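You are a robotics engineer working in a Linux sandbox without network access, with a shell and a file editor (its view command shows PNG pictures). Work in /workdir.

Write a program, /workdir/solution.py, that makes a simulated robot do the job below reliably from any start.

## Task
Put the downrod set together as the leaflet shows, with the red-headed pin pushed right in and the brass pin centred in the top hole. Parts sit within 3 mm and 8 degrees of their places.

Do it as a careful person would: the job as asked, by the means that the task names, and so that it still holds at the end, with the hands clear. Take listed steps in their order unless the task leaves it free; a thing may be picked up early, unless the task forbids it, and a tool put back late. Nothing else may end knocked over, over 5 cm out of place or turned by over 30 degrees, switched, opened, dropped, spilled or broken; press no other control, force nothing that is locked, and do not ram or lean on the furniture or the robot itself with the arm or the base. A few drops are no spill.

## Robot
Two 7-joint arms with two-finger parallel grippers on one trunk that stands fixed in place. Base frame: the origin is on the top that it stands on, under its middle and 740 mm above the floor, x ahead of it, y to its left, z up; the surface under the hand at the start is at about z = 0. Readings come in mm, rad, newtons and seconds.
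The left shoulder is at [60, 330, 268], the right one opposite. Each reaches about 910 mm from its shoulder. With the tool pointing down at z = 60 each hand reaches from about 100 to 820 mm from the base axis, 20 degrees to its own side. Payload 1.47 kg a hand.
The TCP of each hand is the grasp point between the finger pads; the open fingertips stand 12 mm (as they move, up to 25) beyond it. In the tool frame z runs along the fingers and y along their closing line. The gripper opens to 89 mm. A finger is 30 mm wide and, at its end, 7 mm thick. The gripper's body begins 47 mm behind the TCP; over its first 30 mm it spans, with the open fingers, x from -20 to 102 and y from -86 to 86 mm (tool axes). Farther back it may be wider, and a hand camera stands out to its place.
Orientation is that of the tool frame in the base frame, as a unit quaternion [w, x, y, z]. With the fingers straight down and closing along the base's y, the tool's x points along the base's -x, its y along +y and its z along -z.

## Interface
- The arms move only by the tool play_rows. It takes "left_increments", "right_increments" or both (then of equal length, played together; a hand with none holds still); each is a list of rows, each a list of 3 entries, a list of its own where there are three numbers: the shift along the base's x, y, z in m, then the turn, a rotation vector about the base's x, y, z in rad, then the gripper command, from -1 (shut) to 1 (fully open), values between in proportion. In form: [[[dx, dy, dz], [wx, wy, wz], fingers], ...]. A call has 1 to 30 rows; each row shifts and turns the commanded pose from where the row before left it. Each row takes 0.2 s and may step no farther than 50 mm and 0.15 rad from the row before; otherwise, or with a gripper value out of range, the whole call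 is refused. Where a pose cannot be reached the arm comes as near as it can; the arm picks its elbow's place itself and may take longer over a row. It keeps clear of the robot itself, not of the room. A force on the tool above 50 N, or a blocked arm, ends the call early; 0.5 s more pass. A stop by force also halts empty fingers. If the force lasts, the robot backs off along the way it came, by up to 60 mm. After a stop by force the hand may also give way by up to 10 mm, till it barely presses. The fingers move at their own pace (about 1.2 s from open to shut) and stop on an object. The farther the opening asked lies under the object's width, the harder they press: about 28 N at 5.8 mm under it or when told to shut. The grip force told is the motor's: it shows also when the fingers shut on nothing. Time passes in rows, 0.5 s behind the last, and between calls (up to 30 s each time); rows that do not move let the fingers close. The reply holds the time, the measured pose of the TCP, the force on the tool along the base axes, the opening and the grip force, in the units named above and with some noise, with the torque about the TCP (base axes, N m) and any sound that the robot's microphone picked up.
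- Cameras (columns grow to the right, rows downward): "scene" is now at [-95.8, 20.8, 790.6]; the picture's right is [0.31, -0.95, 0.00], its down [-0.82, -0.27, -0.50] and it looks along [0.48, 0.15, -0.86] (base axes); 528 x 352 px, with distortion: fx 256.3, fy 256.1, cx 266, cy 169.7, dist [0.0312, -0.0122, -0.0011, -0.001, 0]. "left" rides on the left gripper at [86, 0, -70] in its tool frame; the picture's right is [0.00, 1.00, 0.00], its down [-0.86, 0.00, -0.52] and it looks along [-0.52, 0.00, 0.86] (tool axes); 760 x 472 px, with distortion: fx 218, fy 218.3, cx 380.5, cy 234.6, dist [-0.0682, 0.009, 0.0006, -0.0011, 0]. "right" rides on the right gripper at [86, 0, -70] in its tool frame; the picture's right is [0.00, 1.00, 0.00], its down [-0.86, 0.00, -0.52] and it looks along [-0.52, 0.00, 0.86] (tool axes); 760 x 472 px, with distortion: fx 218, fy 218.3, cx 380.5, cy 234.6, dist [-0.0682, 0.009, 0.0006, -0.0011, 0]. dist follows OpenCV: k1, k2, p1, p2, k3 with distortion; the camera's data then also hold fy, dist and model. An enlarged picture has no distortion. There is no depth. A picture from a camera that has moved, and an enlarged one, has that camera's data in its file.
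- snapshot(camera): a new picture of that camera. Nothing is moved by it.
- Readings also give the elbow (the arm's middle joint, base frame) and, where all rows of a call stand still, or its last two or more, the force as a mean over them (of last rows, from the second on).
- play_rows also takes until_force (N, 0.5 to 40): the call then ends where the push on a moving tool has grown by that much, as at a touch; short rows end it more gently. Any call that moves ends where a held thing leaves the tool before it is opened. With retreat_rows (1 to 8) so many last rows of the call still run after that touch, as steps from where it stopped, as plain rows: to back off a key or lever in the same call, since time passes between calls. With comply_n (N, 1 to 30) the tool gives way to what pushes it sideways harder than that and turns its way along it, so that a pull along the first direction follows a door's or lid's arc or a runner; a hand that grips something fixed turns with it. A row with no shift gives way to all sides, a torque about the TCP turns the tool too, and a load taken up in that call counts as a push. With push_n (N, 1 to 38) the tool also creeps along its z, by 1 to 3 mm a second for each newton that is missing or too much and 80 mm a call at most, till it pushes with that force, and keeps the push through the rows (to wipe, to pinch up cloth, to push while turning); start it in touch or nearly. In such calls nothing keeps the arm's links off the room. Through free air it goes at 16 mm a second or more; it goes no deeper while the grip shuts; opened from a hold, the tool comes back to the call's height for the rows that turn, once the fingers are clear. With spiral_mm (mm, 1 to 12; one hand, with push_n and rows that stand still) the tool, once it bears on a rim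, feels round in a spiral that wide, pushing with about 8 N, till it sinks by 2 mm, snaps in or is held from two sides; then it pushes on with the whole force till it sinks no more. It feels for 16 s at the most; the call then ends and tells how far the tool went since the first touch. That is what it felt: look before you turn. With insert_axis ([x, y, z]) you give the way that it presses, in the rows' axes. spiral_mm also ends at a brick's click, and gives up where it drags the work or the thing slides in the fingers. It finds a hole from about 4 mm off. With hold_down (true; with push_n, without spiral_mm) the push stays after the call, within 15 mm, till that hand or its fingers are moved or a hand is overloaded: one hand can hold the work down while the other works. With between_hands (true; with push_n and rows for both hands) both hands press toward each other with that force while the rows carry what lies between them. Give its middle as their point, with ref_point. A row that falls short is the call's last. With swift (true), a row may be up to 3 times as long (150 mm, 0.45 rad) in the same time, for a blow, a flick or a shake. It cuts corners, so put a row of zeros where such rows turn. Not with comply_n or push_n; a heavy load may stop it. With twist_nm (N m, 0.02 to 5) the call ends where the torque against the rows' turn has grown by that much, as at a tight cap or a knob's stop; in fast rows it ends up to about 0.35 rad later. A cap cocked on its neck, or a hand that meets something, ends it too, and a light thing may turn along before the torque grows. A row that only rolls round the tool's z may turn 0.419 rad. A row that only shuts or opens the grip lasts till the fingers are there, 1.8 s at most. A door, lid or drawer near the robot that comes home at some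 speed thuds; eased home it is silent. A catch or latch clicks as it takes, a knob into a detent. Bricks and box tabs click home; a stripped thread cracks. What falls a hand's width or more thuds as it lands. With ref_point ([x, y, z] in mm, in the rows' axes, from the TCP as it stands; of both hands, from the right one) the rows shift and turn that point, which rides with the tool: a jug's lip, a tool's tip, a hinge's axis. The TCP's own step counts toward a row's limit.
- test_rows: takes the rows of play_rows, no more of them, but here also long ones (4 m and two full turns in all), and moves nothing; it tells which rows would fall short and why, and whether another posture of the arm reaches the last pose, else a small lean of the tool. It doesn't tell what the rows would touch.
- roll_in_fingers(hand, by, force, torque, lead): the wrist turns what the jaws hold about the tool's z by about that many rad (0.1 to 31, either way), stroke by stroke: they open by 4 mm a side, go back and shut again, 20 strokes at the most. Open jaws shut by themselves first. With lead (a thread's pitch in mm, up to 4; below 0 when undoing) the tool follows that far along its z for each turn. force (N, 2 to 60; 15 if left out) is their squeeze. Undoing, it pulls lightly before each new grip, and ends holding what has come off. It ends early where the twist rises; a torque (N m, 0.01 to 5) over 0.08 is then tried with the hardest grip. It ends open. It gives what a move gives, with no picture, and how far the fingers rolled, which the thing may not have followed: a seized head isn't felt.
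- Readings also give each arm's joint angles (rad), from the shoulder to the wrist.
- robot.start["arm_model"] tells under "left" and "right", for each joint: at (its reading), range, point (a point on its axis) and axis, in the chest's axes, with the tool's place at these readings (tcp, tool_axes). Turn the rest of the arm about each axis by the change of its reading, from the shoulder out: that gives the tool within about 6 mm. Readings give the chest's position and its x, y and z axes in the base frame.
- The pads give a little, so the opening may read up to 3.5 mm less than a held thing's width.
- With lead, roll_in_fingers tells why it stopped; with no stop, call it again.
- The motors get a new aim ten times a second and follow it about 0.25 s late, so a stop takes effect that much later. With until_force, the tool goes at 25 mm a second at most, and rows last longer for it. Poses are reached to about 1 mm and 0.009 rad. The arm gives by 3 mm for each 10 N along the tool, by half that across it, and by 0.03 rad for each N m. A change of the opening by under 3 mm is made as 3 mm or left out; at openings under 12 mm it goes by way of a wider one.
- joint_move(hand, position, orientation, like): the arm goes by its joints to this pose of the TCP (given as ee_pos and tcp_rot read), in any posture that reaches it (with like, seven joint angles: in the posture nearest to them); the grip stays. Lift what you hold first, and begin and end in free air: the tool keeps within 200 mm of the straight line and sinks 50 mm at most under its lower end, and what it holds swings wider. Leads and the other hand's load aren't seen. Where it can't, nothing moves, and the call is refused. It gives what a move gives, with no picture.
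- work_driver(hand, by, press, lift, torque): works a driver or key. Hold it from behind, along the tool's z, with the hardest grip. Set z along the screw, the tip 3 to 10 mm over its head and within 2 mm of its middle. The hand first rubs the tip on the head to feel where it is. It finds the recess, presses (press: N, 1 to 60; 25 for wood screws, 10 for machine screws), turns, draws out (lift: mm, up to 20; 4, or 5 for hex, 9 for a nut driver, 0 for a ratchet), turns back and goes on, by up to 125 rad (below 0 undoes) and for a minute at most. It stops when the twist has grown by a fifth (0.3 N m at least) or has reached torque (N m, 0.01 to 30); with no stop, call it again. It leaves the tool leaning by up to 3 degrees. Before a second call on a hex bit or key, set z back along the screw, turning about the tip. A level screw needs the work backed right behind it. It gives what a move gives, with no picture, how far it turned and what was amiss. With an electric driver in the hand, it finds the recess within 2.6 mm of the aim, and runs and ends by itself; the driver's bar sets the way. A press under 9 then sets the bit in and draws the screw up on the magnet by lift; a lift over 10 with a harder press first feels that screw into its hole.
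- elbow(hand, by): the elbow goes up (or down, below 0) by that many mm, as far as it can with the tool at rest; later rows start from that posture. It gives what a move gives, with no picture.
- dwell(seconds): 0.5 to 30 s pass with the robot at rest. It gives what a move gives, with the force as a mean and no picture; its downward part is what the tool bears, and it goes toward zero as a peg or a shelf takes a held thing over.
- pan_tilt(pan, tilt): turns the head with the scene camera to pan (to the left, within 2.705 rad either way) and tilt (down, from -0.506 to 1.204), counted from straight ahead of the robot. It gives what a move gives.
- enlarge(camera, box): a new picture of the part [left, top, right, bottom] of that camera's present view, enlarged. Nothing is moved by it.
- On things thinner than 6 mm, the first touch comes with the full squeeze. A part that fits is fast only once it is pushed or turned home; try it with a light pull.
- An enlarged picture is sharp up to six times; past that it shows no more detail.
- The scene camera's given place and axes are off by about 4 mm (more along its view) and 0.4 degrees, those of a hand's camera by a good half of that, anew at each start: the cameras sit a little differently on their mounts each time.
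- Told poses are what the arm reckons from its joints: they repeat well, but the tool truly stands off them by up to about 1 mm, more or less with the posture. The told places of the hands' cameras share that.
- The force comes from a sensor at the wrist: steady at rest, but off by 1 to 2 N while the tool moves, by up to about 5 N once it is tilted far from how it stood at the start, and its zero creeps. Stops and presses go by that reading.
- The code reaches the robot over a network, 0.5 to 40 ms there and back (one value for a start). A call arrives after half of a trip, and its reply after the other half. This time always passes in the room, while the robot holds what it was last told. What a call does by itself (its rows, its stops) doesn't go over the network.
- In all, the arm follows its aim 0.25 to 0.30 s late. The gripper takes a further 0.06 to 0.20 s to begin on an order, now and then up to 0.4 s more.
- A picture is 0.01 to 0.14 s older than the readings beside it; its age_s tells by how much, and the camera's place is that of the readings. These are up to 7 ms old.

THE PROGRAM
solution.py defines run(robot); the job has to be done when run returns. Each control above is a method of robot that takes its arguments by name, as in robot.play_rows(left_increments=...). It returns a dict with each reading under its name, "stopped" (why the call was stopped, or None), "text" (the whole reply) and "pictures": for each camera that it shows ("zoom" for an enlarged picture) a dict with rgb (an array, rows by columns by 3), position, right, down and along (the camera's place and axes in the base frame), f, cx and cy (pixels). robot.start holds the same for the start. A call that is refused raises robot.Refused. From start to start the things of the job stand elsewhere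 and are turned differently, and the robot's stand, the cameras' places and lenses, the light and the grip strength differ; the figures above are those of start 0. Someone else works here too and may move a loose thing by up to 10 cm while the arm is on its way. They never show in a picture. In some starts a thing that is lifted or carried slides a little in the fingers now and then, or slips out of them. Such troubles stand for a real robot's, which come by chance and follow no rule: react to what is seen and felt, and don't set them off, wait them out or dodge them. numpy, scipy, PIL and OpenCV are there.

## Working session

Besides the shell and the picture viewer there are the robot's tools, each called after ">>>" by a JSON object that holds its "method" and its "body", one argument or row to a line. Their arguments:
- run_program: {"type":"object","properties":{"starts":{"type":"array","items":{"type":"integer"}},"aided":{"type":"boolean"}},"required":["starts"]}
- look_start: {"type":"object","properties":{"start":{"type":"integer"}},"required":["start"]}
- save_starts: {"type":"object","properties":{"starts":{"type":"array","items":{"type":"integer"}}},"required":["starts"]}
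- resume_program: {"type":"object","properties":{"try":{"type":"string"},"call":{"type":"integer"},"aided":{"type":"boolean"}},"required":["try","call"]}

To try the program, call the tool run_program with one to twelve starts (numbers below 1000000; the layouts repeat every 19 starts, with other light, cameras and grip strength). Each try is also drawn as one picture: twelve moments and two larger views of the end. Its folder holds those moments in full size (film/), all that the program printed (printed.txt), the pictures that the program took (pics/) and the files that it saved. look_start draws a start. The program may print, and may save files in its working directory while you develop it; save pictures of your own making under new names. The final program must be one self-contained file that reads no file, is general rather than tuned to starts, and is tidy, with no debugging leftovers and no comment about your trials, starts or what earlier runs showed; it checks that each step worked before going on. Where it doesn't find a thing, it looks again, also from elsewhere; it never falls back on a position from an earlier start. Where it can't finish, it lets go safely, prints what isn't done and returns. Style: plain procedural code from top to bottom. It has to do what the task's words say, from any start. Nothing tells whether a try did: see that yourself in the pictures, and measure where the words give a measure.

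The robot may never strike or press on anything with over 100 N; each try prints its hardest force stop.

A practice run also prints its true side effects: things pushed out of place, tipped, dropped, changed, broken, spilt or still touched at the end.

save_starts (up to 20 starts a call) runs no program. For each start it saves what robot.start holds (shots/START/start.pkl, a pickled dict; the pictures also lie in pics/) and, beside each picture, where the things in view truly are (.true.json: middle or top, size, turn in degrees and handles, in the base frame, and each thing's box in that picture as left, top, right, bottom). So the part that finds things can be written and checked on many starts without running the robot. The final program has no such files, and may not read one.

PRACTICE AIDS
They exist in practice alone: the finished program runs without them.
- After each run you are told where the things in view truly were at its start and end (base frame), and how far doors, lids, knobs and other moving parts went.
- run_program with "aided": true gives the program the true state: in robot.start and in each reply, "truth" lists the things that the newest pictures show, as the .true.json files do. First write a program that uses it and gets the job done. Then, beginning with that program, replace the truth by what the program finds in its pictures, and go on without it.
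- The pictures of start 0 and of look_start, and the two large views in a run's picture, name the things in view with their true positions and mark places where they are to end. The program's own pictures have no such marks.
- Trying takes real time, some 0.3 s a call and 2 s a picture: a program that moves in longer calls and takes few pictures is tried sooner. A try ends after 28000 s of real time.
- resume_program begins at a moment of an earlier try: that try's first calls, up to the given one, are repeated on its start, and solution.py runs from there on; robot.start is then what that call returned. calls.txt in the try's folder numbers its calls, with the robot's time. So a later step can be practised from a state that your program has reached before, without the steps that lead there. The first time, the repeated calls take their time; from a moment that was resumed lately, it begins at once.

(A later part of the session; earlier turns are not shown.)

```bash
cd /workdir && cat src/e_handling.py
```

```text
def scan(robot, hand):
    """Notes where the loose things in a wide picture are."""
    view = hand_view(hand, robot.enlarge(camera=hand, box=[180, 25, 580, 273])["pictures"]["zoom"])
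    mask = open_table(view)
    tints = colours(view, mask)
    loose = [name for name in TITLES if name not in view["screens"]]
    seen = {}

    def shift(name, pose):
        return apart(middle_of(name, pose), middle_of(name, parts[name]))

    def plausible(name, pose):
        """A part is not where another is, and has only left its place if that can be seen to be empty."""
        for rival, place in seen.items():
            both = SHAPES[rival]["radius"] + SHAPES[name]["radius"]
            if rival not in PINS and apart(middle_of(name, pose), middle_of(rival, place)) < both - 16:
                return False
        return name not in parts or shift(name, pose) < 14 or (
            shift(name, pose) < 130 and in_picture(view, project(view, middle_of(name, parts[name])), 40))

    def accept(candidates):
        for score, name, pose in sorted(candidates, key=lambda found: -found[0] / USUAL_SCORE[found[1]]):
            if score > 0.78 * USUAL_SCORE[name] and name not in seen and plausible(name, pose):
                seen[name] = pose

    candidates = find_standing(view, mask, tints, [name for name in loose if name in SIGNS])
    if "holder" not in world:
        candidates += find_rod(view, tints)
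    mask[cv2.dilate(tints["blue"], np.ones((11, 11), np.uint8)) > 0] = 0
    for name in set(parts) - set(lost):
        blot(mask, view, skin_of(name, parts[name]), 4)
    for name in loose:
        if name in lost and name in SIGNS:
            candidates += find_fallen(view, mask, tints[SIGNS[name]["colour"]], name)
    accept(candidates)
    for name, pose in seen.items():
        blot(tints["red"], view, skin_of(name, pose), 2)
        blot(tints["gold"], view, skin_of(name, pose), 2)
    accept([found for name, tint in zip(PINS, ("red", "gold")) if name in loose
            for found in find_pin(view, tints[tint], name)])
    for name, pose in seen.items():
        if name not in measured or shift(name, pose) > 14:
            parts[name] = pose
            measured.discard(name)
    if "rod" in seen and upright(seen["rod"]) and apart(seen["rod"][0], world.get("holder", seen["rod"][0])) < 25:
        world["holder"] = seen["rod"][0]
    rest = find_rest(view, tints["blue"])
    if rest and (cameras[hand]["known"] or "rest" not in world):
        world["rest"] = rest


def reluctance(hand, hands=SIDE):
    """A cost for changing to a hand, high if it is not among these or if its camera could not be checked."""
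    unchecked = cameras[other(hand)]["known"] and not cameras[hand]["known"]
    return 4 * (hand in parked) + 60 * (unchecked or hand not in hands)


def hands_for(point):
    """The hands that may work at the point, the likelier first; one that holds something has to go on."""
    return list(held) or sorted(SIDE, key=lambda hand: apart(point, SHOULDER[hand]) + 50 * reluctance(hand))


def search(robot, names):
    """Looks over the table from one place after another until the named things are found."""
    names = set(names) - {load for load, _ in held.values()}
    places = [(*lost[name][:2], 260, twist) for name in names if name in lost for twist in (0, 1.5, -1.5)]
    places += [(350, y, 380, 0) for y in (0, 280, -280)]
    places += [(x, y, 260, twist) for twist in (0, 1.5) for x in (250, 430) for y in (-120, 120, -400, 400)]
    for x, y, z, twist in places:
        if all(name in parts or name in world for name in names):
            return
        place = np.array([x, y, z], float)
        for hand, back, more in itertools.product(hands_for(place), (0, 70), (0, 1.0, -1.0)):
            outward = unit(flat(place - SHOULDER[hand]))
            push = max(230 - apart(place, SHOULDER[hand]), -back)
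            if go(robot, hand, (place + push * outward, tool_axes(twist + more))):
                scan(robot, hand)
                break
    missing = [name for name in TITLES if name in names and name not in parts]
    for name in missing:
        lost.setdefault(name, np.array([350.0, 0.0, 0.0]))
    if missing:
        raise Setback("cannot find the " + ", the ".join(TITLES[name] for name in missing))


def sighting(robot, hand, name, margin):
    pose, shape = parts[name], SHAPES[name]
    if name == "rod" and upright(pose):
        return look(robot, hand, pose[0] + ROD_HOLE * pose[1][:, 2], 22 + margin)
    return look(robot, hand, middle_of(name, pose), max(shape["radius"], shape["height"] / 2) + margin)


def measure(name, views):
    """Refines a loose part's pose from close views. If it is not there, forgets it and returns False."""
    pose, height = parts[name], SHAPES[name]["height"]
    if name in PINS:
        pose, score = fit(name, views[:1], pose, [6, 6, 0, 0, 0, 0.15], 12, pivot=height / 2)
        if len(views) > 1:
            pose, score = fit(name, views, pose, [4, 4, 4, 0.1, 0.1, 0], 8, frame=pose[1], pivot=height / 2)
        if near_rest(middle_of(name, pose)):
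            rest, likeness = fit("rest", views, world["rest"], [2, 2, 0, 0, 0, 0.02], 5)
            world["rest"] = rest if likeness > 0.35 else world["rest"]
    elif not upright(pose) or (name in lost and name != "rod"):
        pose, score = any_attitude(name, views, middle_of(name, pose), bearing(pose[1][:, 2]), 12)
    if name not in PINS and upright(pose):
        rise = 2.0 * (name == "rod")
        standing = pose[0] if rise else flat(pose[0]), turn(UP * bearing(pose[1][:, 0]))
        pose, score = fit(name, views[-1:], standing, [8, 8, rise, 0, 0, 0], 12)
        if SHAPES[name]["holes"]:
            pose, score = fit(name, views[-1:], spun(name, views, pose), [2, 2, rise / 4, 0, 0, 0.05], 1)
    if min(score, match(name, views[-1], pose, 0)["score"]) < 0.62 * USUAL_SCORE[name]:
        forget(name)
        return False
    parts[name] = shifted(pose, UP * max(-skin_of(name, pose)[:, 2].min(), 0))
    measured.add(name)
    return True


# ---------------------------------------------------------------- picking up and putting down

def standing_grasps(name, origin, axes):
    width, tips = GRIPS[name]
    yaws = np.radians(np.arange(0, 360, 15))
    if name == "rod":
        yaws = bearing(axes[:, 0]) + np.radians([0, 15, -15, 30, -30, 180, 165, 195, 150, 210])
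    for yaw, pitch in itertools.product(yaws, (0, 0.2, 0.35, 0.5, -0.3)):
        tool = tool_axes(yaw, pitch)
        edge = 0 if name in ("cup", "rod") else 8 * np.sign(pitch)
        contact = origin + UP * (tips + (16 - abs(edge)) * abs(np.sin(pitch)))
        for side in (CUP_WALL, -CUP_WALL) if name == "cup" else (0,):
            yield dict(pose=(contact - tool @ [edge, side, fingertip(width)], tool), width=width, gap=width + 19,
                       cost=(60 if name in ("cup", "rod") else 25) * abs(pitch), direct=True)


def pin_grasps(name, origin, axes):
    """A direct grasp holds the rear end only, with the rest of the pin standing out under the camera.

    A hold tells where along the pin the pads press, how far that is from their middle, and the hand's lean."""
    if name == "red":
        leans = [(0, 0), (0, 0.2), (0, -0.2), (0.3, 0), (-0.3, 0), (0.3, 0.15), (0.3, -0.15), (0, 0.45), (0, -0.45)]
        holds = [(44, edge, *lean) for edge in (10, -10) for lean in leans] + [(44, 0, 0, 0)]
        places = (7, 15, 23, 31, 42)
    else:
        holds = [(37.5, edge, 0, 0) for edge in (11.5, -11.5, 13, -13)]
        places = (7, 14, 21)
    holds += [(along, edge, 0, 0) for along in places for edge in (13, 0, -13)]
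    holds += [(along, 13.5 * np.sign(pitch), pitch, 0) for along in places for pitch in (0.35, 0.7, -0.35, -0.7)]
    head = origin + np.vstack([circle(6.5, z, 8) for z in (36, 43, 50)]) @ axes.T
    for (along, edge, pitch, roll), toward, spare in itertools.product(holds, (-1, 1), (12, 7)):
        width = 13 if name == "red" and along > RED_SHAFT else 6
        slope = -np.arcsin(toward * axes[2, 2]) + (0.11 * toward if name == "red" else 0)
        tool = tool_axes(bearing(toward * axes[:, 2]), slope + pitch, roll)
        contact = origin + along * axes[:, 2]
        floor = REST_BLOCKS[0][4] if contact[2] > width / 2 + 1.8 and near_rest(contact) else 0
        outer = (width + spare) / 2 + 7
        corners = block((-15 - edge, 15 - edge), (-outer, outer), (0, 0), gap=99)
        depth = min(5, contact[2] - floor - 0.7 + (corners @ tool[2]).min())
        tips = contact - tool @ [edge, 0, -depth]
        x, _, z = ((head - tips) @ tool).T
        if depth > 1.1 and not (name == "red" and width < 13 and ((np.abs(x) < 16.5) & (z < 1)).any()):
            direct = along > 36 and 0 < edge < 12 and toward < 0 and pitch <= 0
            yield dict(pose=(tips - fingertip(width) * tool[:, 2], tool), width=width, gap=width + spare, direct=direct,
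                       cost=30 * np.hypot(pitch, roll) + 35 * (not direct) + (12 - spare) + 5 * (abs(edge) > 12))


def near_rest(point):
    return "rest" in world and apart(point, world["rest"][0]) < 75


def fallen_grasps(name, origin, axes):
    """Grasps across the widest section, leaning so that the hand can then turn the part towards upright."""
    if name not in WAISTS:
        raise Setback(f"the {TITLES[name]} lies so that the fingers cannot take it")
    width, along = WAISTS[name]
    axis, contact = axes[:, 2], origin + along * axes[:, 2]
    yaws = np.arange(12) * np.pi / 6 if axis[2] < -0.98 else bearing(axis) + np.array([0, np.pi])
    for yaw, pitch in itertools.product(yaws, (0.6, 0.45, 0.3, 0, -0.3, -0.6, -0.9)):
        tool = tool_axes(yaw, pitch)
        slant = np.arctan2(axis @ tool[:, 0], -axis @ tool[:, 2])
        depth = min(9, (contact[2] - 1 - 16 * abs(np.sin(pitch))) / np.cos(pitch))
        yield dict(pose=(contact - tool[:, 2] * (fingertip(width) - depth), tool), width=width,
                   gap=min(width + 22, 88.5), direct=False,
                   cost=np.inf if depth < 2 else 40 * max(slant - 1, -slant - 0.6, 0) + 15 * abs(pitch))


def grasps(name):
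    """The ways to take hold of a part, each with its pose, the pose above it, its room and its cost."""
    kind = pin_grasps if name in PINS else standing_grasps if upright(parts[name]) else fallen_grasps
    either_way = name in ("rod", "ring", "brass") and not upright(parts[name])
    poses = [parts[name], reversed_pose(name, parts[name])] if either_way else [parts[name]]
    options, obstacles = [dict(grasp, part=pose) for pose in poses for grasp in kind(name, *pose)], obstacles_but(name)
    top = skin_of(name, parts[name])[:, 2].max()
    for grasp in options:
        pose = grasp["pose"]
        grasp["above"] = shifted(pose, UP * max(top + 55 - pose[0][2], 45))
        grasp["room"] = -np.inf
        if grasp["cost"] < np.inf and min(strain(hand, pose) for hand in SIDE) < np.inf:
            shut = hand_points(grasp["width"])
            points = np.vstack([hand_points(grasp["gap"]), shut[shut[:, 2] > 0]])
            floor = min(pose[0][2] + (points @ pose[1][2]).min() + 0.5, 4)
            grasp["room"] = clearance([shifted(pose, UP * z) for z in (0, 12, 30, 60)], points,
                                      obstacles[obstacles[:, 6] > floor])
        grasp["cost"] += 0.8 * max(16 - grasp["room"], 0) + 8 * max(3 - grasp["room"], 0) + 60 * (grasp["room"] < 1)
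        grasp["cost"] += 25 * sum(unlike(pose, tried) < 8 for tried in botched)
    return options


def first_reached(robot, options):
    """Goes to the goal of the cheapest option that can be reached, and returns that option or None.

    An option is a dict with a cost, the hand, its goal and the poses that are to follow (then)."""
    failed = []
    for option in sorted(options, key=lambda option: option["cost"]):
        hand, goal = option["hand"], option["goal"]
        if option["cost"] == np.inf or len(failed) > 90:
            break
        if any(hand == tried and np.linalg.norm(goal[0] - pose[0]) < 30
               and np.linalg.norm(turn_between(pose[1], goal[1]) * [3, 3, 1]) < 0.4 for tried, pose in failed):
            continue
        jaws[hand] = option.get("gap", jaws[hand])
        if go(robot, hand, goal, option["then"]):
            return option
        failed.append((hand, goal))
    return None


def approach(robot, name, hands, aside):
    """Takes a hand over the best grasp that it can reach, or high up to one side of it."""
    options = []
    for grasp, hand, side in itertools.product(grasps(name), SIDE, (60, -60) if aside else (0,)):
        goal = shifted(grasp["above"], 100 * aside * UP + side * flat(grasp["pose"][1][:, 1]))
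        cost = grasp["cost"] + strain(hand, grasp["pose"]) + reluctance(hand, hands)
        cost += 0.1 * strain(hand, goal) if aside else 0.02 * min(unlike(goal, aim[hand]), 300)
        options.append(dict(grasp, cost=cost, hand=hand, goal=goal, then=[grasp["above"], grasp["pose"]], grasp=grasp))
    option = first_reached(robot, options)
    if option is None:
        forget(name)
        raise Setback(f"no hand can reach the {TITLES[name]}")
    return option["hand"], option["grasp"]


def pick(robot, name, hands=SIDE):
    """Takes hold of a loose part, if possible with one of these hands, and lifts it; returns the hand."""
    for hand in SIDE:
        unwind(robot, hand)
    for _ in range(8):
        search(robot, [name])
        expected = middle_of(name, parts[name])
        hand, _ = approach(robot, name, hands, aside=True)
        scan(robot, hand)
        if apart(middle_of(name, parts[name]), expected) > 25:
            continue
        views = [sighting(robot, hand, name, 18)]
        if not measure(name, views):
            continue
        hand, planned = approach(robot, name, hands, aside=False)
        if not measure(name, views + [sighting(robot, hand, name, 15)]):
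            continue
        grasp = min(grasps(name), key=lambda grasp: unlike(grasp["pose"], planned["pose"]))
        if unlike(grasp["pose"], planned["pose"]) > 20 or grasp["cost"] > planned["cost"] + 10:
            continue
        if grasp["room"] > 1:
            take(robot, hand, name, grasp)
            return hand
        if not make_room(robot, name, [grasp["pose"]], hand_points(grasp["gap"])):
            rake(robot, name)
    raise Setback(f"could not get to the {TITLES[name]}")


def take(robot, hand, name, grasp):
    move(robot, hand, grasp["above"])
    way_out[hand] = grasp["above"]
    measured.discard(name)
    botched.append(grasp["pose"])
    if not feel(robot, hand, grasp["pose"], force=6) and aim[hand][0][2] > grasp["pose"][0][2] + 1.5:
        raise Setback(f"the fingers touched something above the {TITLES[name]}")
    if name in PINS and grasp["width"] < 10:
        feel(robot, hand, shifted(grasp["pose"], -2.5 * UP), force=2.5, step=0.5)
    width = grip(robot, hand, 0.0)
    if not -3.5 < width - grasp["width"] < 3 or width < 1.5:
        jaws[hand] = grasp["gap"]
        raise Setback(f"the fingers closed to {width:.0f} mm, not on the {TITLES[name]}")
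    origin, axes = relative(pose_of(hand), grasp["part"])
    if name != "cup":
        origin, axes = origin * [1, 0, 1], align(axes[:, 2], unit(axes[:, 2] * [1, 0, 1])) @ axes
    held[hand] = name, (origin, axes)
    holds[hand] = dict(width=width, direct=grasp["direct"])
    del parts[name]
    lost.pop(name, None)
    botched.clear()
    way_out[hand] = shifted(aim[hand], 45 * UP)
    back_off(robot, hand)


def fit_load(robot, hand, view=None):
    """Measures how the held part sits in the fingers now. False if it does not look as it should."""
    name, seat = held[hand]
    shape = SHAPES[name]
    if not cameras[hand]["known"]:
        return True
    if view is None:
        middle = middle_of(name, compose(pose_of(hand), seat))
        view = look(robot, hand, middle, max(shape["radius"], shape["height"] / 2) + 14)
    spread = dict(red=[1.5, 0.3, 1, 0, 0.04, 0.01], brass=[1.5, 0.3, 1, 0, 0.04, 0.01], cup=[3, 3, 3, 0.05, 0.06, 0],
                  rod=[2, 0.5, 3, 0.005, 0.04, 0.04]).get(name, [3, 0.7, 3, 0.01, 0.06, 0])
    pivot = (np.array([0, 0, 20]) - seat[0]) @ seat[1][:, 2]
    frame, best = view["tool"][1], 0.0
    origin, axes = compose(view["tool"], seat)
    for swivel, slide in itertools.product((0, 0.12, -0.12, 0.3, -0.3), (0,) if name in PINS else (0, 10, 20)):
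        turned = turn(swivel * frame[:, 1]) @ axes
        guess = origin + (axes - turned)[:, 2] * pivot + slide * frame[:, 2], turned
        pose, score = fit(name, [view], guess, spread, np.array([4 if name == "cup" else 1.5, 8]), frame, pivot)
        if score > max(best, 0.6 * USUAL_SCORE[name]):
            held[hand], best = (name, relative(view["tool"], pose)), score
        if best > 0.82 * USUAL_SCORE[name]:
            break
    return best > 0


def measure_load(robot, hand, view=None):
    if not fit_load(robot, hand, view):
        raise Setback(f"the {TITLES[held[hand][0]]} does not sit in the fingers as it should")


def tool_for(seat, axes, origin, direction):
    """The tool's pose, turned as little as may be from axes, that puts its load's origin and z there."""
    axes = align(axes @ seat[1][:, 2], direction) @ axes
    return origin - axes @ seat[0], axes


def let_go(robot, hand, by=12.0):
    name, seat = held.pop(hand)
    parts[name] = compose(pose_of(hand), seat)
    grip(robot, hand, now[hand + "_grip_width"] + by)


def free_spots(name, near):
    """Spots on the table, with their costs, where a part has room around it and both hands can work at it."""
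    spots, obstacles = block((140, 470), (-300, 300), (0, 0), gap=10), obstacles_but(name)
    if "coupling" in measured and "red" not in fitted:
        origin, axes = parts["coupling"]
        obstacles = np.vstack([obstacles, (*origin[:2], bearing(axes[:, 0]), 100, 30, 0, SOCKET_TOP)])
    if name == "coupling" and "brass" in parts:
        obstacles = np.vstack([obstacles, (*middle_of("brass", parts["brass"])[:2], 0, 0, 0, 30, SOCKET_TOP)])
    free = np.minimum((box_gaps(spots, obstacles) + np.where(obstacles[:, 6] < 30, 25, 0)).min(1),
                      leaflet_gap(spots) - 15)
    origin, axes = world["leaflet"]
    on_table = [pose[0] for pose in parts.values()] + list(SHOULDER.values())
    on_table += [origin + side * axes[:, 1] * LEAFLET_WIDTH / 2 for side in (1, -1)]
    hull = cv2.convexHull(np.array(on_table)[:, :2].astype(np.float32))
    outside = np.array([-cv2.pointPolygonTest(hull, (float(x), float(y)), True) for x, y, _ in spots])
    reach = np.array([np.linalg.norm(spots - shoulder, axis=1) for shoulder in SHOULDER.values()])
    cost = (-np.minimum(free, 135) + 2 * np.maximum(outside + 10, 0) + np.maximum(240 - reach.min(0), 0)
            + 0.6 * np.maximum(reach.max(0) - 560, 0) + 0.5 * np.maximum(220 - np.linalg.norm(spots, axis=1), 0)
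            + 0.04 * np.linalg.norm(spots - flat(near), axis=1))
    chosen = []
    while len(chosen) < 10:
        chosen.append((spots[cost.argmin()], cost.min()))
        cost[np.linalg.norm(spots - chosen[-1][0], axis=1) < 40] = np.inf
    return chosen


def resting(hand, spot, yaw, share):
    """The tool's pose that sets its load down at the spot, turned by this share of what would right it.

    Also tells how far the load has yet to sink from there, where the hand would meet the table first."""
    name, seat = held[hand]
    slant = np.arctan2(seat[1][0, 2], -seat[1][2, 2])
    wanted = np.sign(slant) * dict(red=np.pi / 2 - 0.11, brass=np.pi / 2).get(name, 0.0)
    axes = tool_axes(yaw, share * (wanted - slant))
    load, fingers = [-(points @ axes[2]).min() for points in (skin_of(name, seat), hand_points(gap_of(hand) + 10))]
    height = max(load + 0.3, fingers + 0.6)
    return (flat(spot - axes @ middle_of(name, seat)) + height * UP, axes), height - load


def put_down(robot, hand, rating=None):
    """Sets the held part on a free spot; one that had fallen over as near to upright as the table allows.

    rating tells a further cost for a spot and a bearing of the part's x; pins are laid along the base's x."""
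    fit_load(robot, hand)
    name, seat = held[hand]
    along = bearing((tool_axes(0) @ seat[1])[:, 2 if name in PINS else 0])
    options = []
    for (spot, cramped), angle in itertools.product(free_spots(name, aim[hand][0]), np.arange(12) * np.pi / 12):
        rated = 0.6 * cramped + (rating(spot, angle) if rating else 0)
        for way, share in itertools.product((angle, angle + np.pi), (1, 0.85, 0.7, 0.55, 0.4)):
            goal, sink = resting(hand, spot, way - along, share)
            askew = dict(brass=abs(np.sin(way)), red=abs(way - np.pi)).get(name, 0)
            cost = rated + strain(hand, goal) + 25 * askew + (300 if name == "rod" else 60) * (1 - share) + sink
            options.append(dict(hand=hand, goal=shifted(goal, 55 * UP), then=[goal], plan=(spot, way - along, share),
                                cost=cost if sink < 14 else np.inf))
    option = first_reached(robot, options)
    if option is None:
        raise Setback(f"there is no place to put the {TITLES[name]}")
    fit_load(robot, hand)
    goal, sink = resting(hand, *option["plan"])
    way_out[hand] = shifted(goal, 60 * UP)
    move(robot, hand, shifted(goal, 50 * UP))
    if not feel(robot, hand, goal, force=4) and aim[hand][0][2] > goal[0][2] + 5:
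        raise Setback(f"the {TITLES[name]} met something above the table")
    let_go(robot, hand, 10)
    back_off(robot, hand)
    if option["plan"][2] < 1 or sink > 3.5:
        forget(name)


def make_room(robot, name, poses, points):
    """Moves the loose part that is most in the way of a hand in these poses; False if there is none."""
    loose = [rival for rival in parts if rival not in fitted + [name]]
    rooms = [clearance(poses, points, np.array(boxes_of(rival, parts[rival]))) for rival in loose]
    if min(rooms, default=30) > 4 or world.get("clearing"):
        return False
    world["clearing"] = True
    try:
        put_down(robot, pick(robot, loose[np.argmin(rooms)]))
    finally:
        world["clearing"] = False
    return True


def rakes(name):
    """The ways to push a low part 40 mm along the table with the tips of the shut fingers."""
    skin, middle, points = skin_of(name, parts[name]), middle_of(name, parts[name]), hand_points(0)
    floor = REST_BLOCKS[0][4] if skin[:, 2].min() > 1.8 and near_rest(middle) else 0
    obstacles = obstacles_but(name)
    obstacles = obstacles[obstacles[:, 6] > floor]
    leans = [(0, 0), (0.4, 0), (0.75, 0), (-0.4, 0), (0, 0.4), (0, -0.4), (0, 0.7), (0, -0.7)]
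    for angle in bearing(parts[name][1][:, 2]) + np.arange(8) * np.pi / 4:
        way = heading(angle)
        gaps = [box_gaps(skin + way * far, obstacles).min() for far in (0, 10, 20, 30, 40)]
        if min(gaps) < min(gaps[0], 2) - 1:
            continue
        for quarter, lean in itertools.product(range(4), leans):
            axes = tool_axes(angle + quarter * np.pi / 2, *lean)
            hand = points @ axes.T
            hand -= hand[hand[:, 2] < hand[:, 2].min() + 1].mean(0)
            behind = ((skin - middle) @ way).min() - (hand[hand[:, 2] < np.ptp(skin[:, 2]) + 2] @ way).max() - 3
            start = flat(middle) + behind * way + (floor + 1.2) * UP + hand[0] - axes @ points[0], axes
            poses = [shifted(start, by) for by in (-70 * axes[:, 2], -30 * axes[:, 2], 0, 20 * way, 43 * way)]
            room = clearance(poses, points, obstacles[obstacles[:, 6] > floor + 1])
            if room > 2:
                yield dict(goal=poses[0], then=poses[2:], gap=0.0,
                           cost=10 * np.hypot(*lean) - 2 * min(room, 10) - (gaps[-1] - gaps[0]))


def rake(robot, name):
    """Pushes a pin that the fingers cannot get round out into the open."""
    option = first_reached(robot, [dict(way, hand=hand, cost=way["cost"] + strain(hand, way["goal"]) + reluctance(hand))
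                                   for way in (rakes(name) if name in PINS else []) for hand in SIDE])
    if option is None:
        raise Setback(f"there is no room to take the {TITLES[name]}")
    hand, (start, _, end) = option["hand"], option["then"]
    way_out[hand] = aim[hand]
    forget(name)
    if feel(robot, hand, start, force=4) or aim[hand][0][2] < start[0][2] + 1.5:
        feel(robot, hand, shifted(aim[hand], end[0] - start[0]), force=6, step=3)
        way_out[hand] = shifted(aim[hand], option["goal"][0] - start[0] - 0.1 * (end[0] - start[0]))
    back_off(robot, hand)


def fetch(robot, name, hands=SIDE):
    """Gets the part into one of these hands, held so that it can be fitted; returns that hand."""
    for _ in range(7):
        for hand in list(held):
            if held[hand][0] == name and holds[hand]["direct"] and reluctance(hand, hands) < 60:
                return hand
            put_down(robot, hand)
        pick(robot, name, hands)
    raise Setback(f"could not get the right hold of the {TITLES[name]}")
```

```bash
cd /workdir && cat src/f_steps.py
```

```text
# ---------------------------------------------------------------- the steps of the leaflet

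def begin(robot):
    """Draws both arms in, finds the leaflet and then the parts."""
    for store in (now, aim, jaws, cameras, held, holds, way_out, parked, baulked, botched,
                  parts, measured, lost, fitted, world):
        store.clear()
    now.update(robot.start)
    for hand in SIDE:
        aim[hand], jaws[hand] = pose_of(hand), 20.0
        cameras[hand] = dict(lens=plain_view(robot.start["pictures"][hand]), known=False,
                             tilt=np.zeros(3), shift=np.zeros(3), mount=np.zeros(6))
    for hand, side in SIDE.items():
        origin, axes = aim[hand]
        unwind = turn(-UP * side * now[hand + "_joint angles"][6] / 3)
        move(robot, hand, (flat(origin) + 360 * UP, unwind @ axes))
        azimuth = bearing(origin - SHOULDER[hand])
        drawn_in = SHOULDER[hand] + 220 * heading(azimuth) + 360 * UP, tool_axes(azimuth + 1.4 * side)
        play(robot, hand, swing(hand, aim[hand], drawn_in))
    sightings = []
    for pan in (0.0, 0.45, -0.45):
        robot.pan_tilt(pan=pan, tilt=0.9)
        picture = robot.enlarge(camera="scene", box=[66, 30, 462, 294])["pictures"]["zoom"]
        sightings.append(find_leaflet(plain_view(picture)))
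        world["leaflet"], score = max(sightings, key=lambda sighting: sighting[1])
        if score > 0.6:
            break
    if score < 0.45:
        del world["leaflet"]
        raise Setback("cannot find the leaflet")
    for hand in SIDE:
        park(robot, hand)


def tool_at(name, seat, hole, depth, side):
    """The tool's pose that holds a pin's tip this far past the middle of a hole, from one end and at one roll."""
    way = side[0] * hole[1]
    tip = hole[0] + depth * way + UP * PIN_HOLES[name]["aim"]
    return tool_for(seat, tool_axes(bearing(way), 0, side[1]), tip, -way)


def lanes(name, seat, hole):
    """The ways in which a hand can bring a pin to a hole, with their poses, their room and their cost.

    Only loose parts may stand in them."""
    wall, home, points = PIN_HOLES[name]["wall"], PIN_HOLES[name]["home"], hand_points(23 if name == "red" else 16)
    fixed, loose = obstacles_but(*parts), obstacles_but(name, "coupling", "rod", *fitted)
    found = []
    for side in itertools.product((1, -1), PIN_HOLES[name]["rolls"]):
        poses = [tool_at(name, seat, hole, depth, side) for depth in (-wall - PIN_HOLES[name]["lead"], -wall, home)]
        if clearance(poses, points, fixed) > 4:
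            room = clearance(poses, points, loose)
            for hand in SIDE:
                inward = poses[0][1][:, 2] @ unit(flat(poses[0][0] - SHOULDER[hand]))
                cost = strain(hand, poses[0]) + 10 * abs(side[1]) + 10 * max(inward, 0)
                cost += 20 - np.clip(room, 0, 20) + 25 * (room < 4)
                found.append(dict(hand=hand, side=side, poses=poses, points=points, room=room, cost=cost))
    return [lane for lane in found if lane["cost"] < np.inf and reluctance(lane["hand"]) < 60]


def awkwardness(spot, angle):
    """A cost for building the set at this spot with its holes at this bearing: how well the pins can get in."""
    total = 0.0
    for name, hole in PIN_HOLES.items():
        ways = lanes(name, hole["hold"], (spot + hole["height"] * UP, heading(angle)))
        best = sorted(min([lane["cost"] for lane in ways if lane["hand"] == hand], default=np.inf) for hand in SIDE)
        total += best[0] + 0.4 * min(best[1], 80)
    return total


def set_coupling(robot):
    """Stands the coupling where both hands have room to work, and checks the cameras on it."""
    placer = fetch(robot, "coupling")
    put_down(robot, placer, awkwardness)
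    if "coupling" not in parts:
        raise Setback("the coupling does not stand upright yet")
    seen = calibrate(robot, placer)
    if not (seen and cameras[other(placer)]["known"]):
        seen |= calibrate(robot, other(placer))
    if not seen:
        raise Setback("neither hand can get round the coupling")
    if awkwardness(flat(parts["coupling"][0]), bearing(parts["coupling"][1][:, 0])) == np.inf:
        raise Setback("the coupling does not stand with its cross hole where the hands can get at it")
    measured.add("coupling")


def fit_rod(robot):
    """Stands the rod in the socket with its lower hole in line with the socket's."""
    if "coupling" not in measured:
        set_coupling(robot)
    hand = fetch(robot, "rod")
    if "coupling" not in measured:
        raise Setback("the coupling has been moved")

    def seats():
        """The tool's poses with the rod's foot on the socket's floor, for either way round."""
        socket, rod = parts["coupling"], compose(aim[hand], held[hand][1])
        angle = bearing(socket[1][:, 0]) - bearing(rod[1][:, 0])
        foot = flat(socket[0]) + SOCKET_FLOOR * UP
        return [tool_for(held[hand][1], turn(UP * (angle + half)) @ aim[hand][1], foot, UP) for half in (0, np.pi)]

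    entry = SOCKET_TOP - SOCKET_FLOOR
    if not any(go(robot, hand, shifted(seat, UP * (entry + 32)), then=[seat])
               for seat in sorted(seats(), key=lambda pose: strain(hand, pose))):
        raise Setback("the rod cannot be brought over the coupling")
    measure_load(robot, hand)
    feel(robot, hand, shifted(min(seats(), key=lambda pose: unlike(pose, aim[hand])), UP * (entry + 12)), force=4)
    view = look(robot, hand, parts["coupling"][0] + 35 * UP, 48)
    refit_coupling(view)
    measure_load(robot, hand, view)
    seat = min(seats(), key=lambda pose: unlike(pose, aim[hand]))
    way_out[hand] = shifted(seat, UP * (entry + 25))
    try:
        lower(robot, hand, seat, entry, 0.5)
        let_go(robot, hand, 20)
    finally:
        if hand not in held:
            parts["rod"] = flat(parts["coupling"][0]) + SOCKET_FLOOR * UP, parts["coupling"][1]
            fitted.extend(["coupling", "rod"])
    back_off(robot, hand)


def check_rod(robot):
    try:
        hand = measure_set(robot, 0.0)
        refit_coupling(look(robot, hand, parts["coupling"][0] + 15 * UP, 44))
        askew = wrap(2 * (bearing(parts["rod"][1][:, 0]) - bearing(parts["coupling"][1][:, 0]))) / 2
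        if abs(askew) > 0.06 or abs(parts["rod"][0][2] - SOCKET_FLOOR) > 1.8:
            raise Setback(f"the rod's holes are {np.degrees(askew):.0f} degrees off, or it is not down")
    except Setback:
        fitted.clear()
        raise


def lower(robot, hand, seat, entry, short):
    """Lowers the load straight to short mm over the seat; it enters its mate entry mm over it."""
    for aside in [(0, 0), (1.2, 0), (-1.2, 0), (0, 1.2), (0, -1.2)]:
        line = shifted(seat, np.append(aside, 0))
        feel(robot, hand, shifted(line, UP * (entry + 5)), force=4)
        if feel(robot, hand, shifted(line, UP * (entry - 8)), force=4, step=1.5):
            feel(robot, hand, shifted(seat, UP * short), force=5)
            if aim[hand][0][2] < seat[0][2] + short + 3:
                return
        move(robot, hand, shifted(aim[hand], UP * (seat[0][2] + entry + 5 - aim[hand][0][2])), step=10)
    raise Setback(f"the {TITLES[held[hand][0]]} would not go down")


def rod_top():
    return flat(parts["rod"][0]) + (SOCKET_FLOOR + ROD_LENGTH) * UP


def refit_coupling(view):
    """Measures the coupling again; what is fitted in it goes with it."""
    before = parts["coupling"]
    pose, score = fit("coupling", [view], before, [4, 4, 0.3, 0, 0, 0.05], 8)
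    if score < 0.6 * USUAL_SCORE["coupling"]:
        measured.discard("coupling")
        raise Setback("the coupling is not where it was left")
    for name in fitted:
        parts[name] = shifted(parts[name], flat(pose[0] - before[0]))
    parts["coupling"] = pose


def refit_rod(view, twist):
    """Measures the rod's upper end again; the rest of the set goes with it."""
    before = rod_top() - ROD_LENGTH * UP, parts["rod"][1]
    pose, score = fit("rod", [view], before, [4, 4, 0.5, 0.008, 0.008, twist], 10, pivot=ROD_LENGTH)
    if score < 0.55 * USUAL_SCORE["rod"]:
        raise Setback("the rod is not where it was left")
    foot = pose[0] + ROD_LENGTH * (pose[1][:, 2] - UP)
    for name in fitted:
        parts[name] = shifted(parts[name], flat(foot - before[0]))
    parts["rod"] = foot, turn(UP * bearing(pose[1][:, 0]))


def measure_set(robot, facing):
    """Looks down on the set, the camera turned by facing from the line of the holes; returns the hand used."""
    yaw = bearing(parts["rod"][1][:, 0]) + facing
    options = []
    for hand, half, more in itertools.product(SIDE, (0, np.pi), (0, 0.45, -0.45)):
        goal = rod_top() + 48 * UP, tool_axes(yaw + half + more)
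        cost = strain(hand, goal) + 3 * reluctance(hand) + 20 * abs(more) + 0.02 * min(unlike(goal, aim[hand]), 300)
        options.append(dict(cost=cost, hand=hand, goal=goal, then=[], gap=max(jaws[hand], 50.0)))
    option = first_reached(robot, options)
    if option is None:
        raise Setback("no hand can get over the set")
    refit_rod(look(robot, option["hand"], rod_top() - 15 * UP, 34), 0 if facing else 0.08)
    return option["hand"]


def thread(robot, name):
    """Slides a part down the rod as far as the hand can follow, and lets it go."""
    hand = fetch(robot, name)
    distance = max(SHAPES[below]["radius"] for below in fitted) + SHAPES[name]["radius"] + 5

    def seated(axes):
        return tool_for(held[hand][1], axes, flat(rod_top()) + SEATS[name] * UP, UP)

    def gap_over(seat):
        """How far over its seat the part has to be let go, lest the hand meet the rod."""
        points, rod = hand_points(gap_of(hand) + 12), np.array(boxes_of("rod", parts["rod"]))
        return max([0.7] + [z + 2 for z in range(0, 90, 2) if clearance([shifted(seat, UP * z)], points, rod) < 4])

    options = []
    for yaw in np.arange(12) * np.pi / 6:
        axes = turn(UP * (yaw - yaw_of(aim[hand][1]))) @ aim[hand][1]
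        beside = tool_for(held[hand][1], axes, rod_top() + 25 * UP - distance * heading(yaw), UP)
        lowest = shifted(seated(axes), UP * gap_over(seated(axes)))
        room = clearance([lowest], hand_points(gap_of(hand) + 12), obstacles_but(*fitted))
        options.append(dict(cost=strain(hand, lowest) + strain(hand, beside) - room if room > 2 else np.inf,
                            hand=hand, goal=beside, then=[shifted(lowest, 100 * UP), lowest]))
    if first_reached(robot, options) is None:
        raise Setback(f"the {TITLES[name]} cannot be brought over the rod")
    refit_rod(look(robot, hand, rod_top() - 15 * UP, 34), 0)
    measure_load(robot, hand)
    seat, entry = seated(aim[hand][1]), rod_top()[2] - SEATS[name]
    way_out[hand] = shifted(seat, UP * (entry + 25))
    try:
        move(robot, hand, way_out[hand], step=20)
        lower(robot, hand, seat, entry - dict(cover=32).get(name, 0), gap_over(seat))
        let_go(robot, hand)
        way_out[hand] = flat(seat[0]) + UP * (rod_top()[2] + 48), seat[1]
    finally:
        if hand not in held:
            parts[name] = flat(rod_top()) + SEATS[name] * UP, LEVEL
            fitted.append(name)
    back_off(robot, hand)


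def check_seat(robot, name):
    """Looks, from more sides if need be, whether a part is down on its seat."""
    for facing in (0.0, np.pi / 2, np.pi / 4):
        view = sighting(robot, measure_set(robot, facing), name, 12)
        pose, score = fit(name, [view], parts[name], [1, 1, 5, 0.03, 0.03, 0], 8)
        if score > 0.56 * USUAL_SCORE[name] and abs(pose[0][2] - SEATS[name]) < 2.5 and pose[1][2, 2] > np.cos(0.1):
            return
    forget(name)
    raise Setback(f"the {TITLES[name]} is not on its seat")


def hole_of(name):
    """The middle and the direction of a pin's hole."""
    origin, axes = parts["coupling" if name == "red" else "rod"]
    return flat(origin) + PIN_HOLES[name]["height"] * UP, axes[:, 0]


def refit_hole(robot, hand, name, way):
    """Looks at a pin's hole and the held pin together, and measures the hole again; returns the view."""
    pin = compose(pose_of(hand), held[hand][1])
    ends = pin[0] + SHAPES[name]["height"] * pin[1][:, 2], hole_of(name)[0] + (PIN_HOLES[name]["wall"] + 6) * way
    view = look(robot, hand, np.mean(ends, 0), max(apart(*ends) / 2, 46 if name == "red" else 38))
    if name == "red":
        refit_coupling(view)
    else:
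        refit_rod(view, 0)
    return view


def steady_force(robot, hand, goal):
    """Makes a short move and returns the force at rest after it."""
    play(robot, hand, straight(aim[hand], goal) + [goal] * 2)
    return np.array(now[hand + "_mean force"], float)


def feed(robot, hand, name, way):
    """Feeds a pin in by short steps that give way to what pushes it aside; returns how deep its tip gets.

    The set stands loose, so a pin that is stuck shows by pushing it along."""
    home = PIN_HOLES[name]["home"] + (0.5 if name == "red" else 0.0)

    def depth():
        return (compose(pose_of(hand), held[hand][1])[0] - hole_of(name)[0]) @ way

    free = steady_force(robot, hand, aim[hand])
    push, stalls = np.zeros(3), 0
    for _ in range(20):
        before = depth()
        for _ in range(3):
            aside = push - way * (way @ push)
            aside[2] -= np.clip(aside[2], 0, 0.6)
            aside *= np.linalg.norm(aside) > 0.45
            ahead = 0.0 if way @ push < -0.7 and aside.any() else np.clip(home - depth(), 0, 1.6)
            push = steady_force(robot, hand, shifted(aim[hand], ahead * way + np.clip(0.3 * aside, -0.6, 0.6))) - free
        refit_hole(robot, hand, name, way)
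        stalls = stalls + 1 if depth() < before + 1.5 else 0
        if depth() > home - 0.7 or stalls >= (2 if depth() > home - 4 else 3):
            break
    return depth()


def fit_pin(robot, name):
    """Slides a pin into its hole, at least so far that it stays there."""
    wall, home = PIN_HOLES[name]["wall"], PIN_HOLES[name]["home"]
    ways = [lane for lane in lanes(name, PIN_HOLES[name]["hold"], hole_of(name)) if lane["hand"] not in baulked]
    if not ways:
        baulked.clear()
        raise Setback(f"no hand can bring the {TITLES[name]} to its hole")
    best = min(ways, key=lambda lane: lane["cost"])
    if best["room"] < 4:
        for hand in list(held):
            put_down(robot, hand)
        make_room(robot, name, best["poses"], best["points"])
        raise Setback(f"a part stood in the way of the {TITLES[name]}")
    hand = fetch(robot, name, {lane["hand"] for lane in ways if lane["room"] >= 4})
    option = first_reached(robot, [dict(lane, goal=shifted(lane["poses"][0], 50 * UP * (name == "red")),
                                        then=lane["poses"])
                                   for lane in lanes(name, held[hand][1], hole_of(name))
                                   if lane["hand"] == hand and lane["room"] > 2
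                                   and clearance(lane["poses"], lane["points"], obstacles_but()) > 0.2])
    if option is None:
        baulked.add(hand)
        raise Setback(f"the {hand} hand cannot bring the {TITLES[name]} to its hole")
    way, way_out[hand] = option["side"][0] * hole_of(name)[1], aim[hand]
    if not feel(robot, hand, option["poses"][0], force=4):
        raise Setback(f"something stands in the way of the {TITLES[name]}")
    way_out[hand] = aim[hand]

    def tool(depth):
        return tool_at(name, held[hand][1], hole_of(name), depth, option["side"])

    for depth in (-wall - 8, -wall - 3):
        measure_load(robot, hand, refit_hole(robot, hand, name, way))
        move(robot, hand, tool(depth), step=8)
    try:
        if feed(robot, hand, name, way) < (-5 if name == "red" else 12):
            move(robot, hand, shifted(aim[hand], way * (way @ (tool(-wall - 8)[0] - aim[hand][0]))), step=2)
            refit_hole(robot, hand, name, way)
            raise Setback(f"the {TITLES[name]} would not go through its hole")
        let_go(robot, hand, 10)
        way_out[hand] = shifted(aim[hand], -22 * way)
    finally:
        if hand not in held:
            parts[name] = hole_of(name)[0] + home * way, axes_along(-way)
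            fitted.append(name)
    back_off(robot, hand)
    baulked.clear()


def pin_offset(robot, name):
    """The hand that looked, how far a pin in its hole has yet to go, and the direction of its tip."""
    for facing in (np.pi / 2, np.pi / 2 + 0.6):
        hand = measure_set(robot, facing)
        view = look(robot, hand, hole_of(name)[0], 58 if name == "red" else 42)
        if name == "red":
            refit_coupling(view)
            view["screens"]["coupling"] = parts["coupling"]
        (middle, axis), home = hole_of(name), PIN_HOLES[name]["home"]
        way = -axis * np.sign(axis @ parts[name][1][:, 2])
        frame = axes_along(-way)
        pose, score = max((fit(name, [view], (middle + (home - short) * way, frame), [0.3, 0.3, 2, 0.02, 0.04, 0], 1,
                               frame, pivot=home) for short in range(-6, 34, 3)),
                          key=lambda result: result[1])
        if score > 0.65 * USUAL_SCORE[name]:
            parts[name] = pose
            return hand, home - (pose[0] - middle) @ way, way
    forget(name)
    raise Setback(f"the {TITLES[name]} is not in its hole")


def check_pin(robot, name):
    """Measures how deep a pin is in, and pushes it with the edge of the shut fingers until it is right."""
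    for _ in range(4):
        hand, short, way = pin_offset(robot, name)
        if short < 1.0 if name == "red" else abs(short) < 1.2:
            return
        middle, home = hole_of(name)[0], PIN_HOLES[name]["home"]
        way = way * np.sign(short)
        end = middle - way * (SHAPES[name]["height"] - home - (1.0 if name == "red" else 0.0))
        options = []
        for half, roll in itertools.product((0, np.pi), (0.0, 0.6, -0.6)):
            axes = tool_axes(bearing(way) + half, 0, roll)
            pushed = end - 15 * way - axes @ [0, 3.5, fingertip(0) - 6], axes
            if clearance([pushed], hand_points(0), obstacles_but(name)) > 1:
                options.append(dict(cost=strain(hand, pushed) + 10 * abs(roll), hand=hand, gap=0.0,
                                    goal=shifted(pushed, -way * (abs(short) + 9)), then=[pushed]))
        option = first_reached(robot, options)
        if option is None:
            break
        way_out[hand] = aim[hand]
        feel(robot, hand, option["then"][0], force=6, step=1.5)
        back_off(robot, hand)
    raise Setback(f"the {TITLES[name]} is still {abs(short):.1f} mm from its place")


def retreat(robot):
    """Backs off after a setback, opening empty fingers first."""
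    for hand in list(way_out):
        grip(robot, hand, jaws[hand])
        back_off(robot, hand)


def recover(robot, keep):
    """Backs off, looks round and finds what is lost. What is held is put down unless it is to be kept."""
    retreat(robot)
    for hand in set(SIDE) - parked:
        if go(robot, hand, (flat(aim[hand][0]) + UP * max(aim[hand][0][2], 280), aim[hand][1])):
            scan(robot, hand)
    search(robot, set(lost))
    for hand in [] if keep else list(held):
        put_down(robot, hand)


def step(robot, name):
    if name == "coupling":
        search(robot, [*TITLES, "rest"])
        set_coupling(robot)
    elif name == "rod":
        if name not in fitted:
            fit_rod(robot)
        check_rod(robot)
    elif name in PINS:
        if name not in fitted:
            fit_pin(robot, name)
        check_pin(robot, name)
    else:
        if name not in fitted:
            thread(robot, name)
        check_seat(robot, name)


def finish(robot):
    """Lets go safely of whatever is still held and takes both hands away."""
    for attempt in range(3):
        try:
            retreat(robot)
            for hand in list(held) if attempt == 0 else []:
                put_down(robot, hand)
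            for hand in list(held):
                feel(robot, hand, (flat(aim[hand][0]), aim[hand][1]))
                way_out[hand] = shifted(aim[hand], 60 * UP)
                let_go(robot, hand)
                back_off(robot, hand)
            for hand in SIDE:
                park(robot, hand)
            return
        except (Setback, robot.Refused) as setback:
            print(setback)


def run(robot):
    to_do, failures = list(TITLES), 0
    try:
        begin(robot)
    except Setback as setback:
        print(f"Nothing is done: {setback}")
        return
    while to_do and failures < 9:
        try:
            if failures:
                recover(robot, keep=failures % 3 != 2)
            step(robot, to_do[0])
            to_do, failures = to_do[1:], 0
        except (Setback, robot.Refused) as setback:
            print(f"{TITLES[to_do[0]]}: {setback}")
            failures += 4 if str(setback).startswith("cannot find") else 1
    finish(robot)
    print("Not done: " + ", ".join(TITLES[name] for name in to_do) if to_do else "The downrod set is together.")
```

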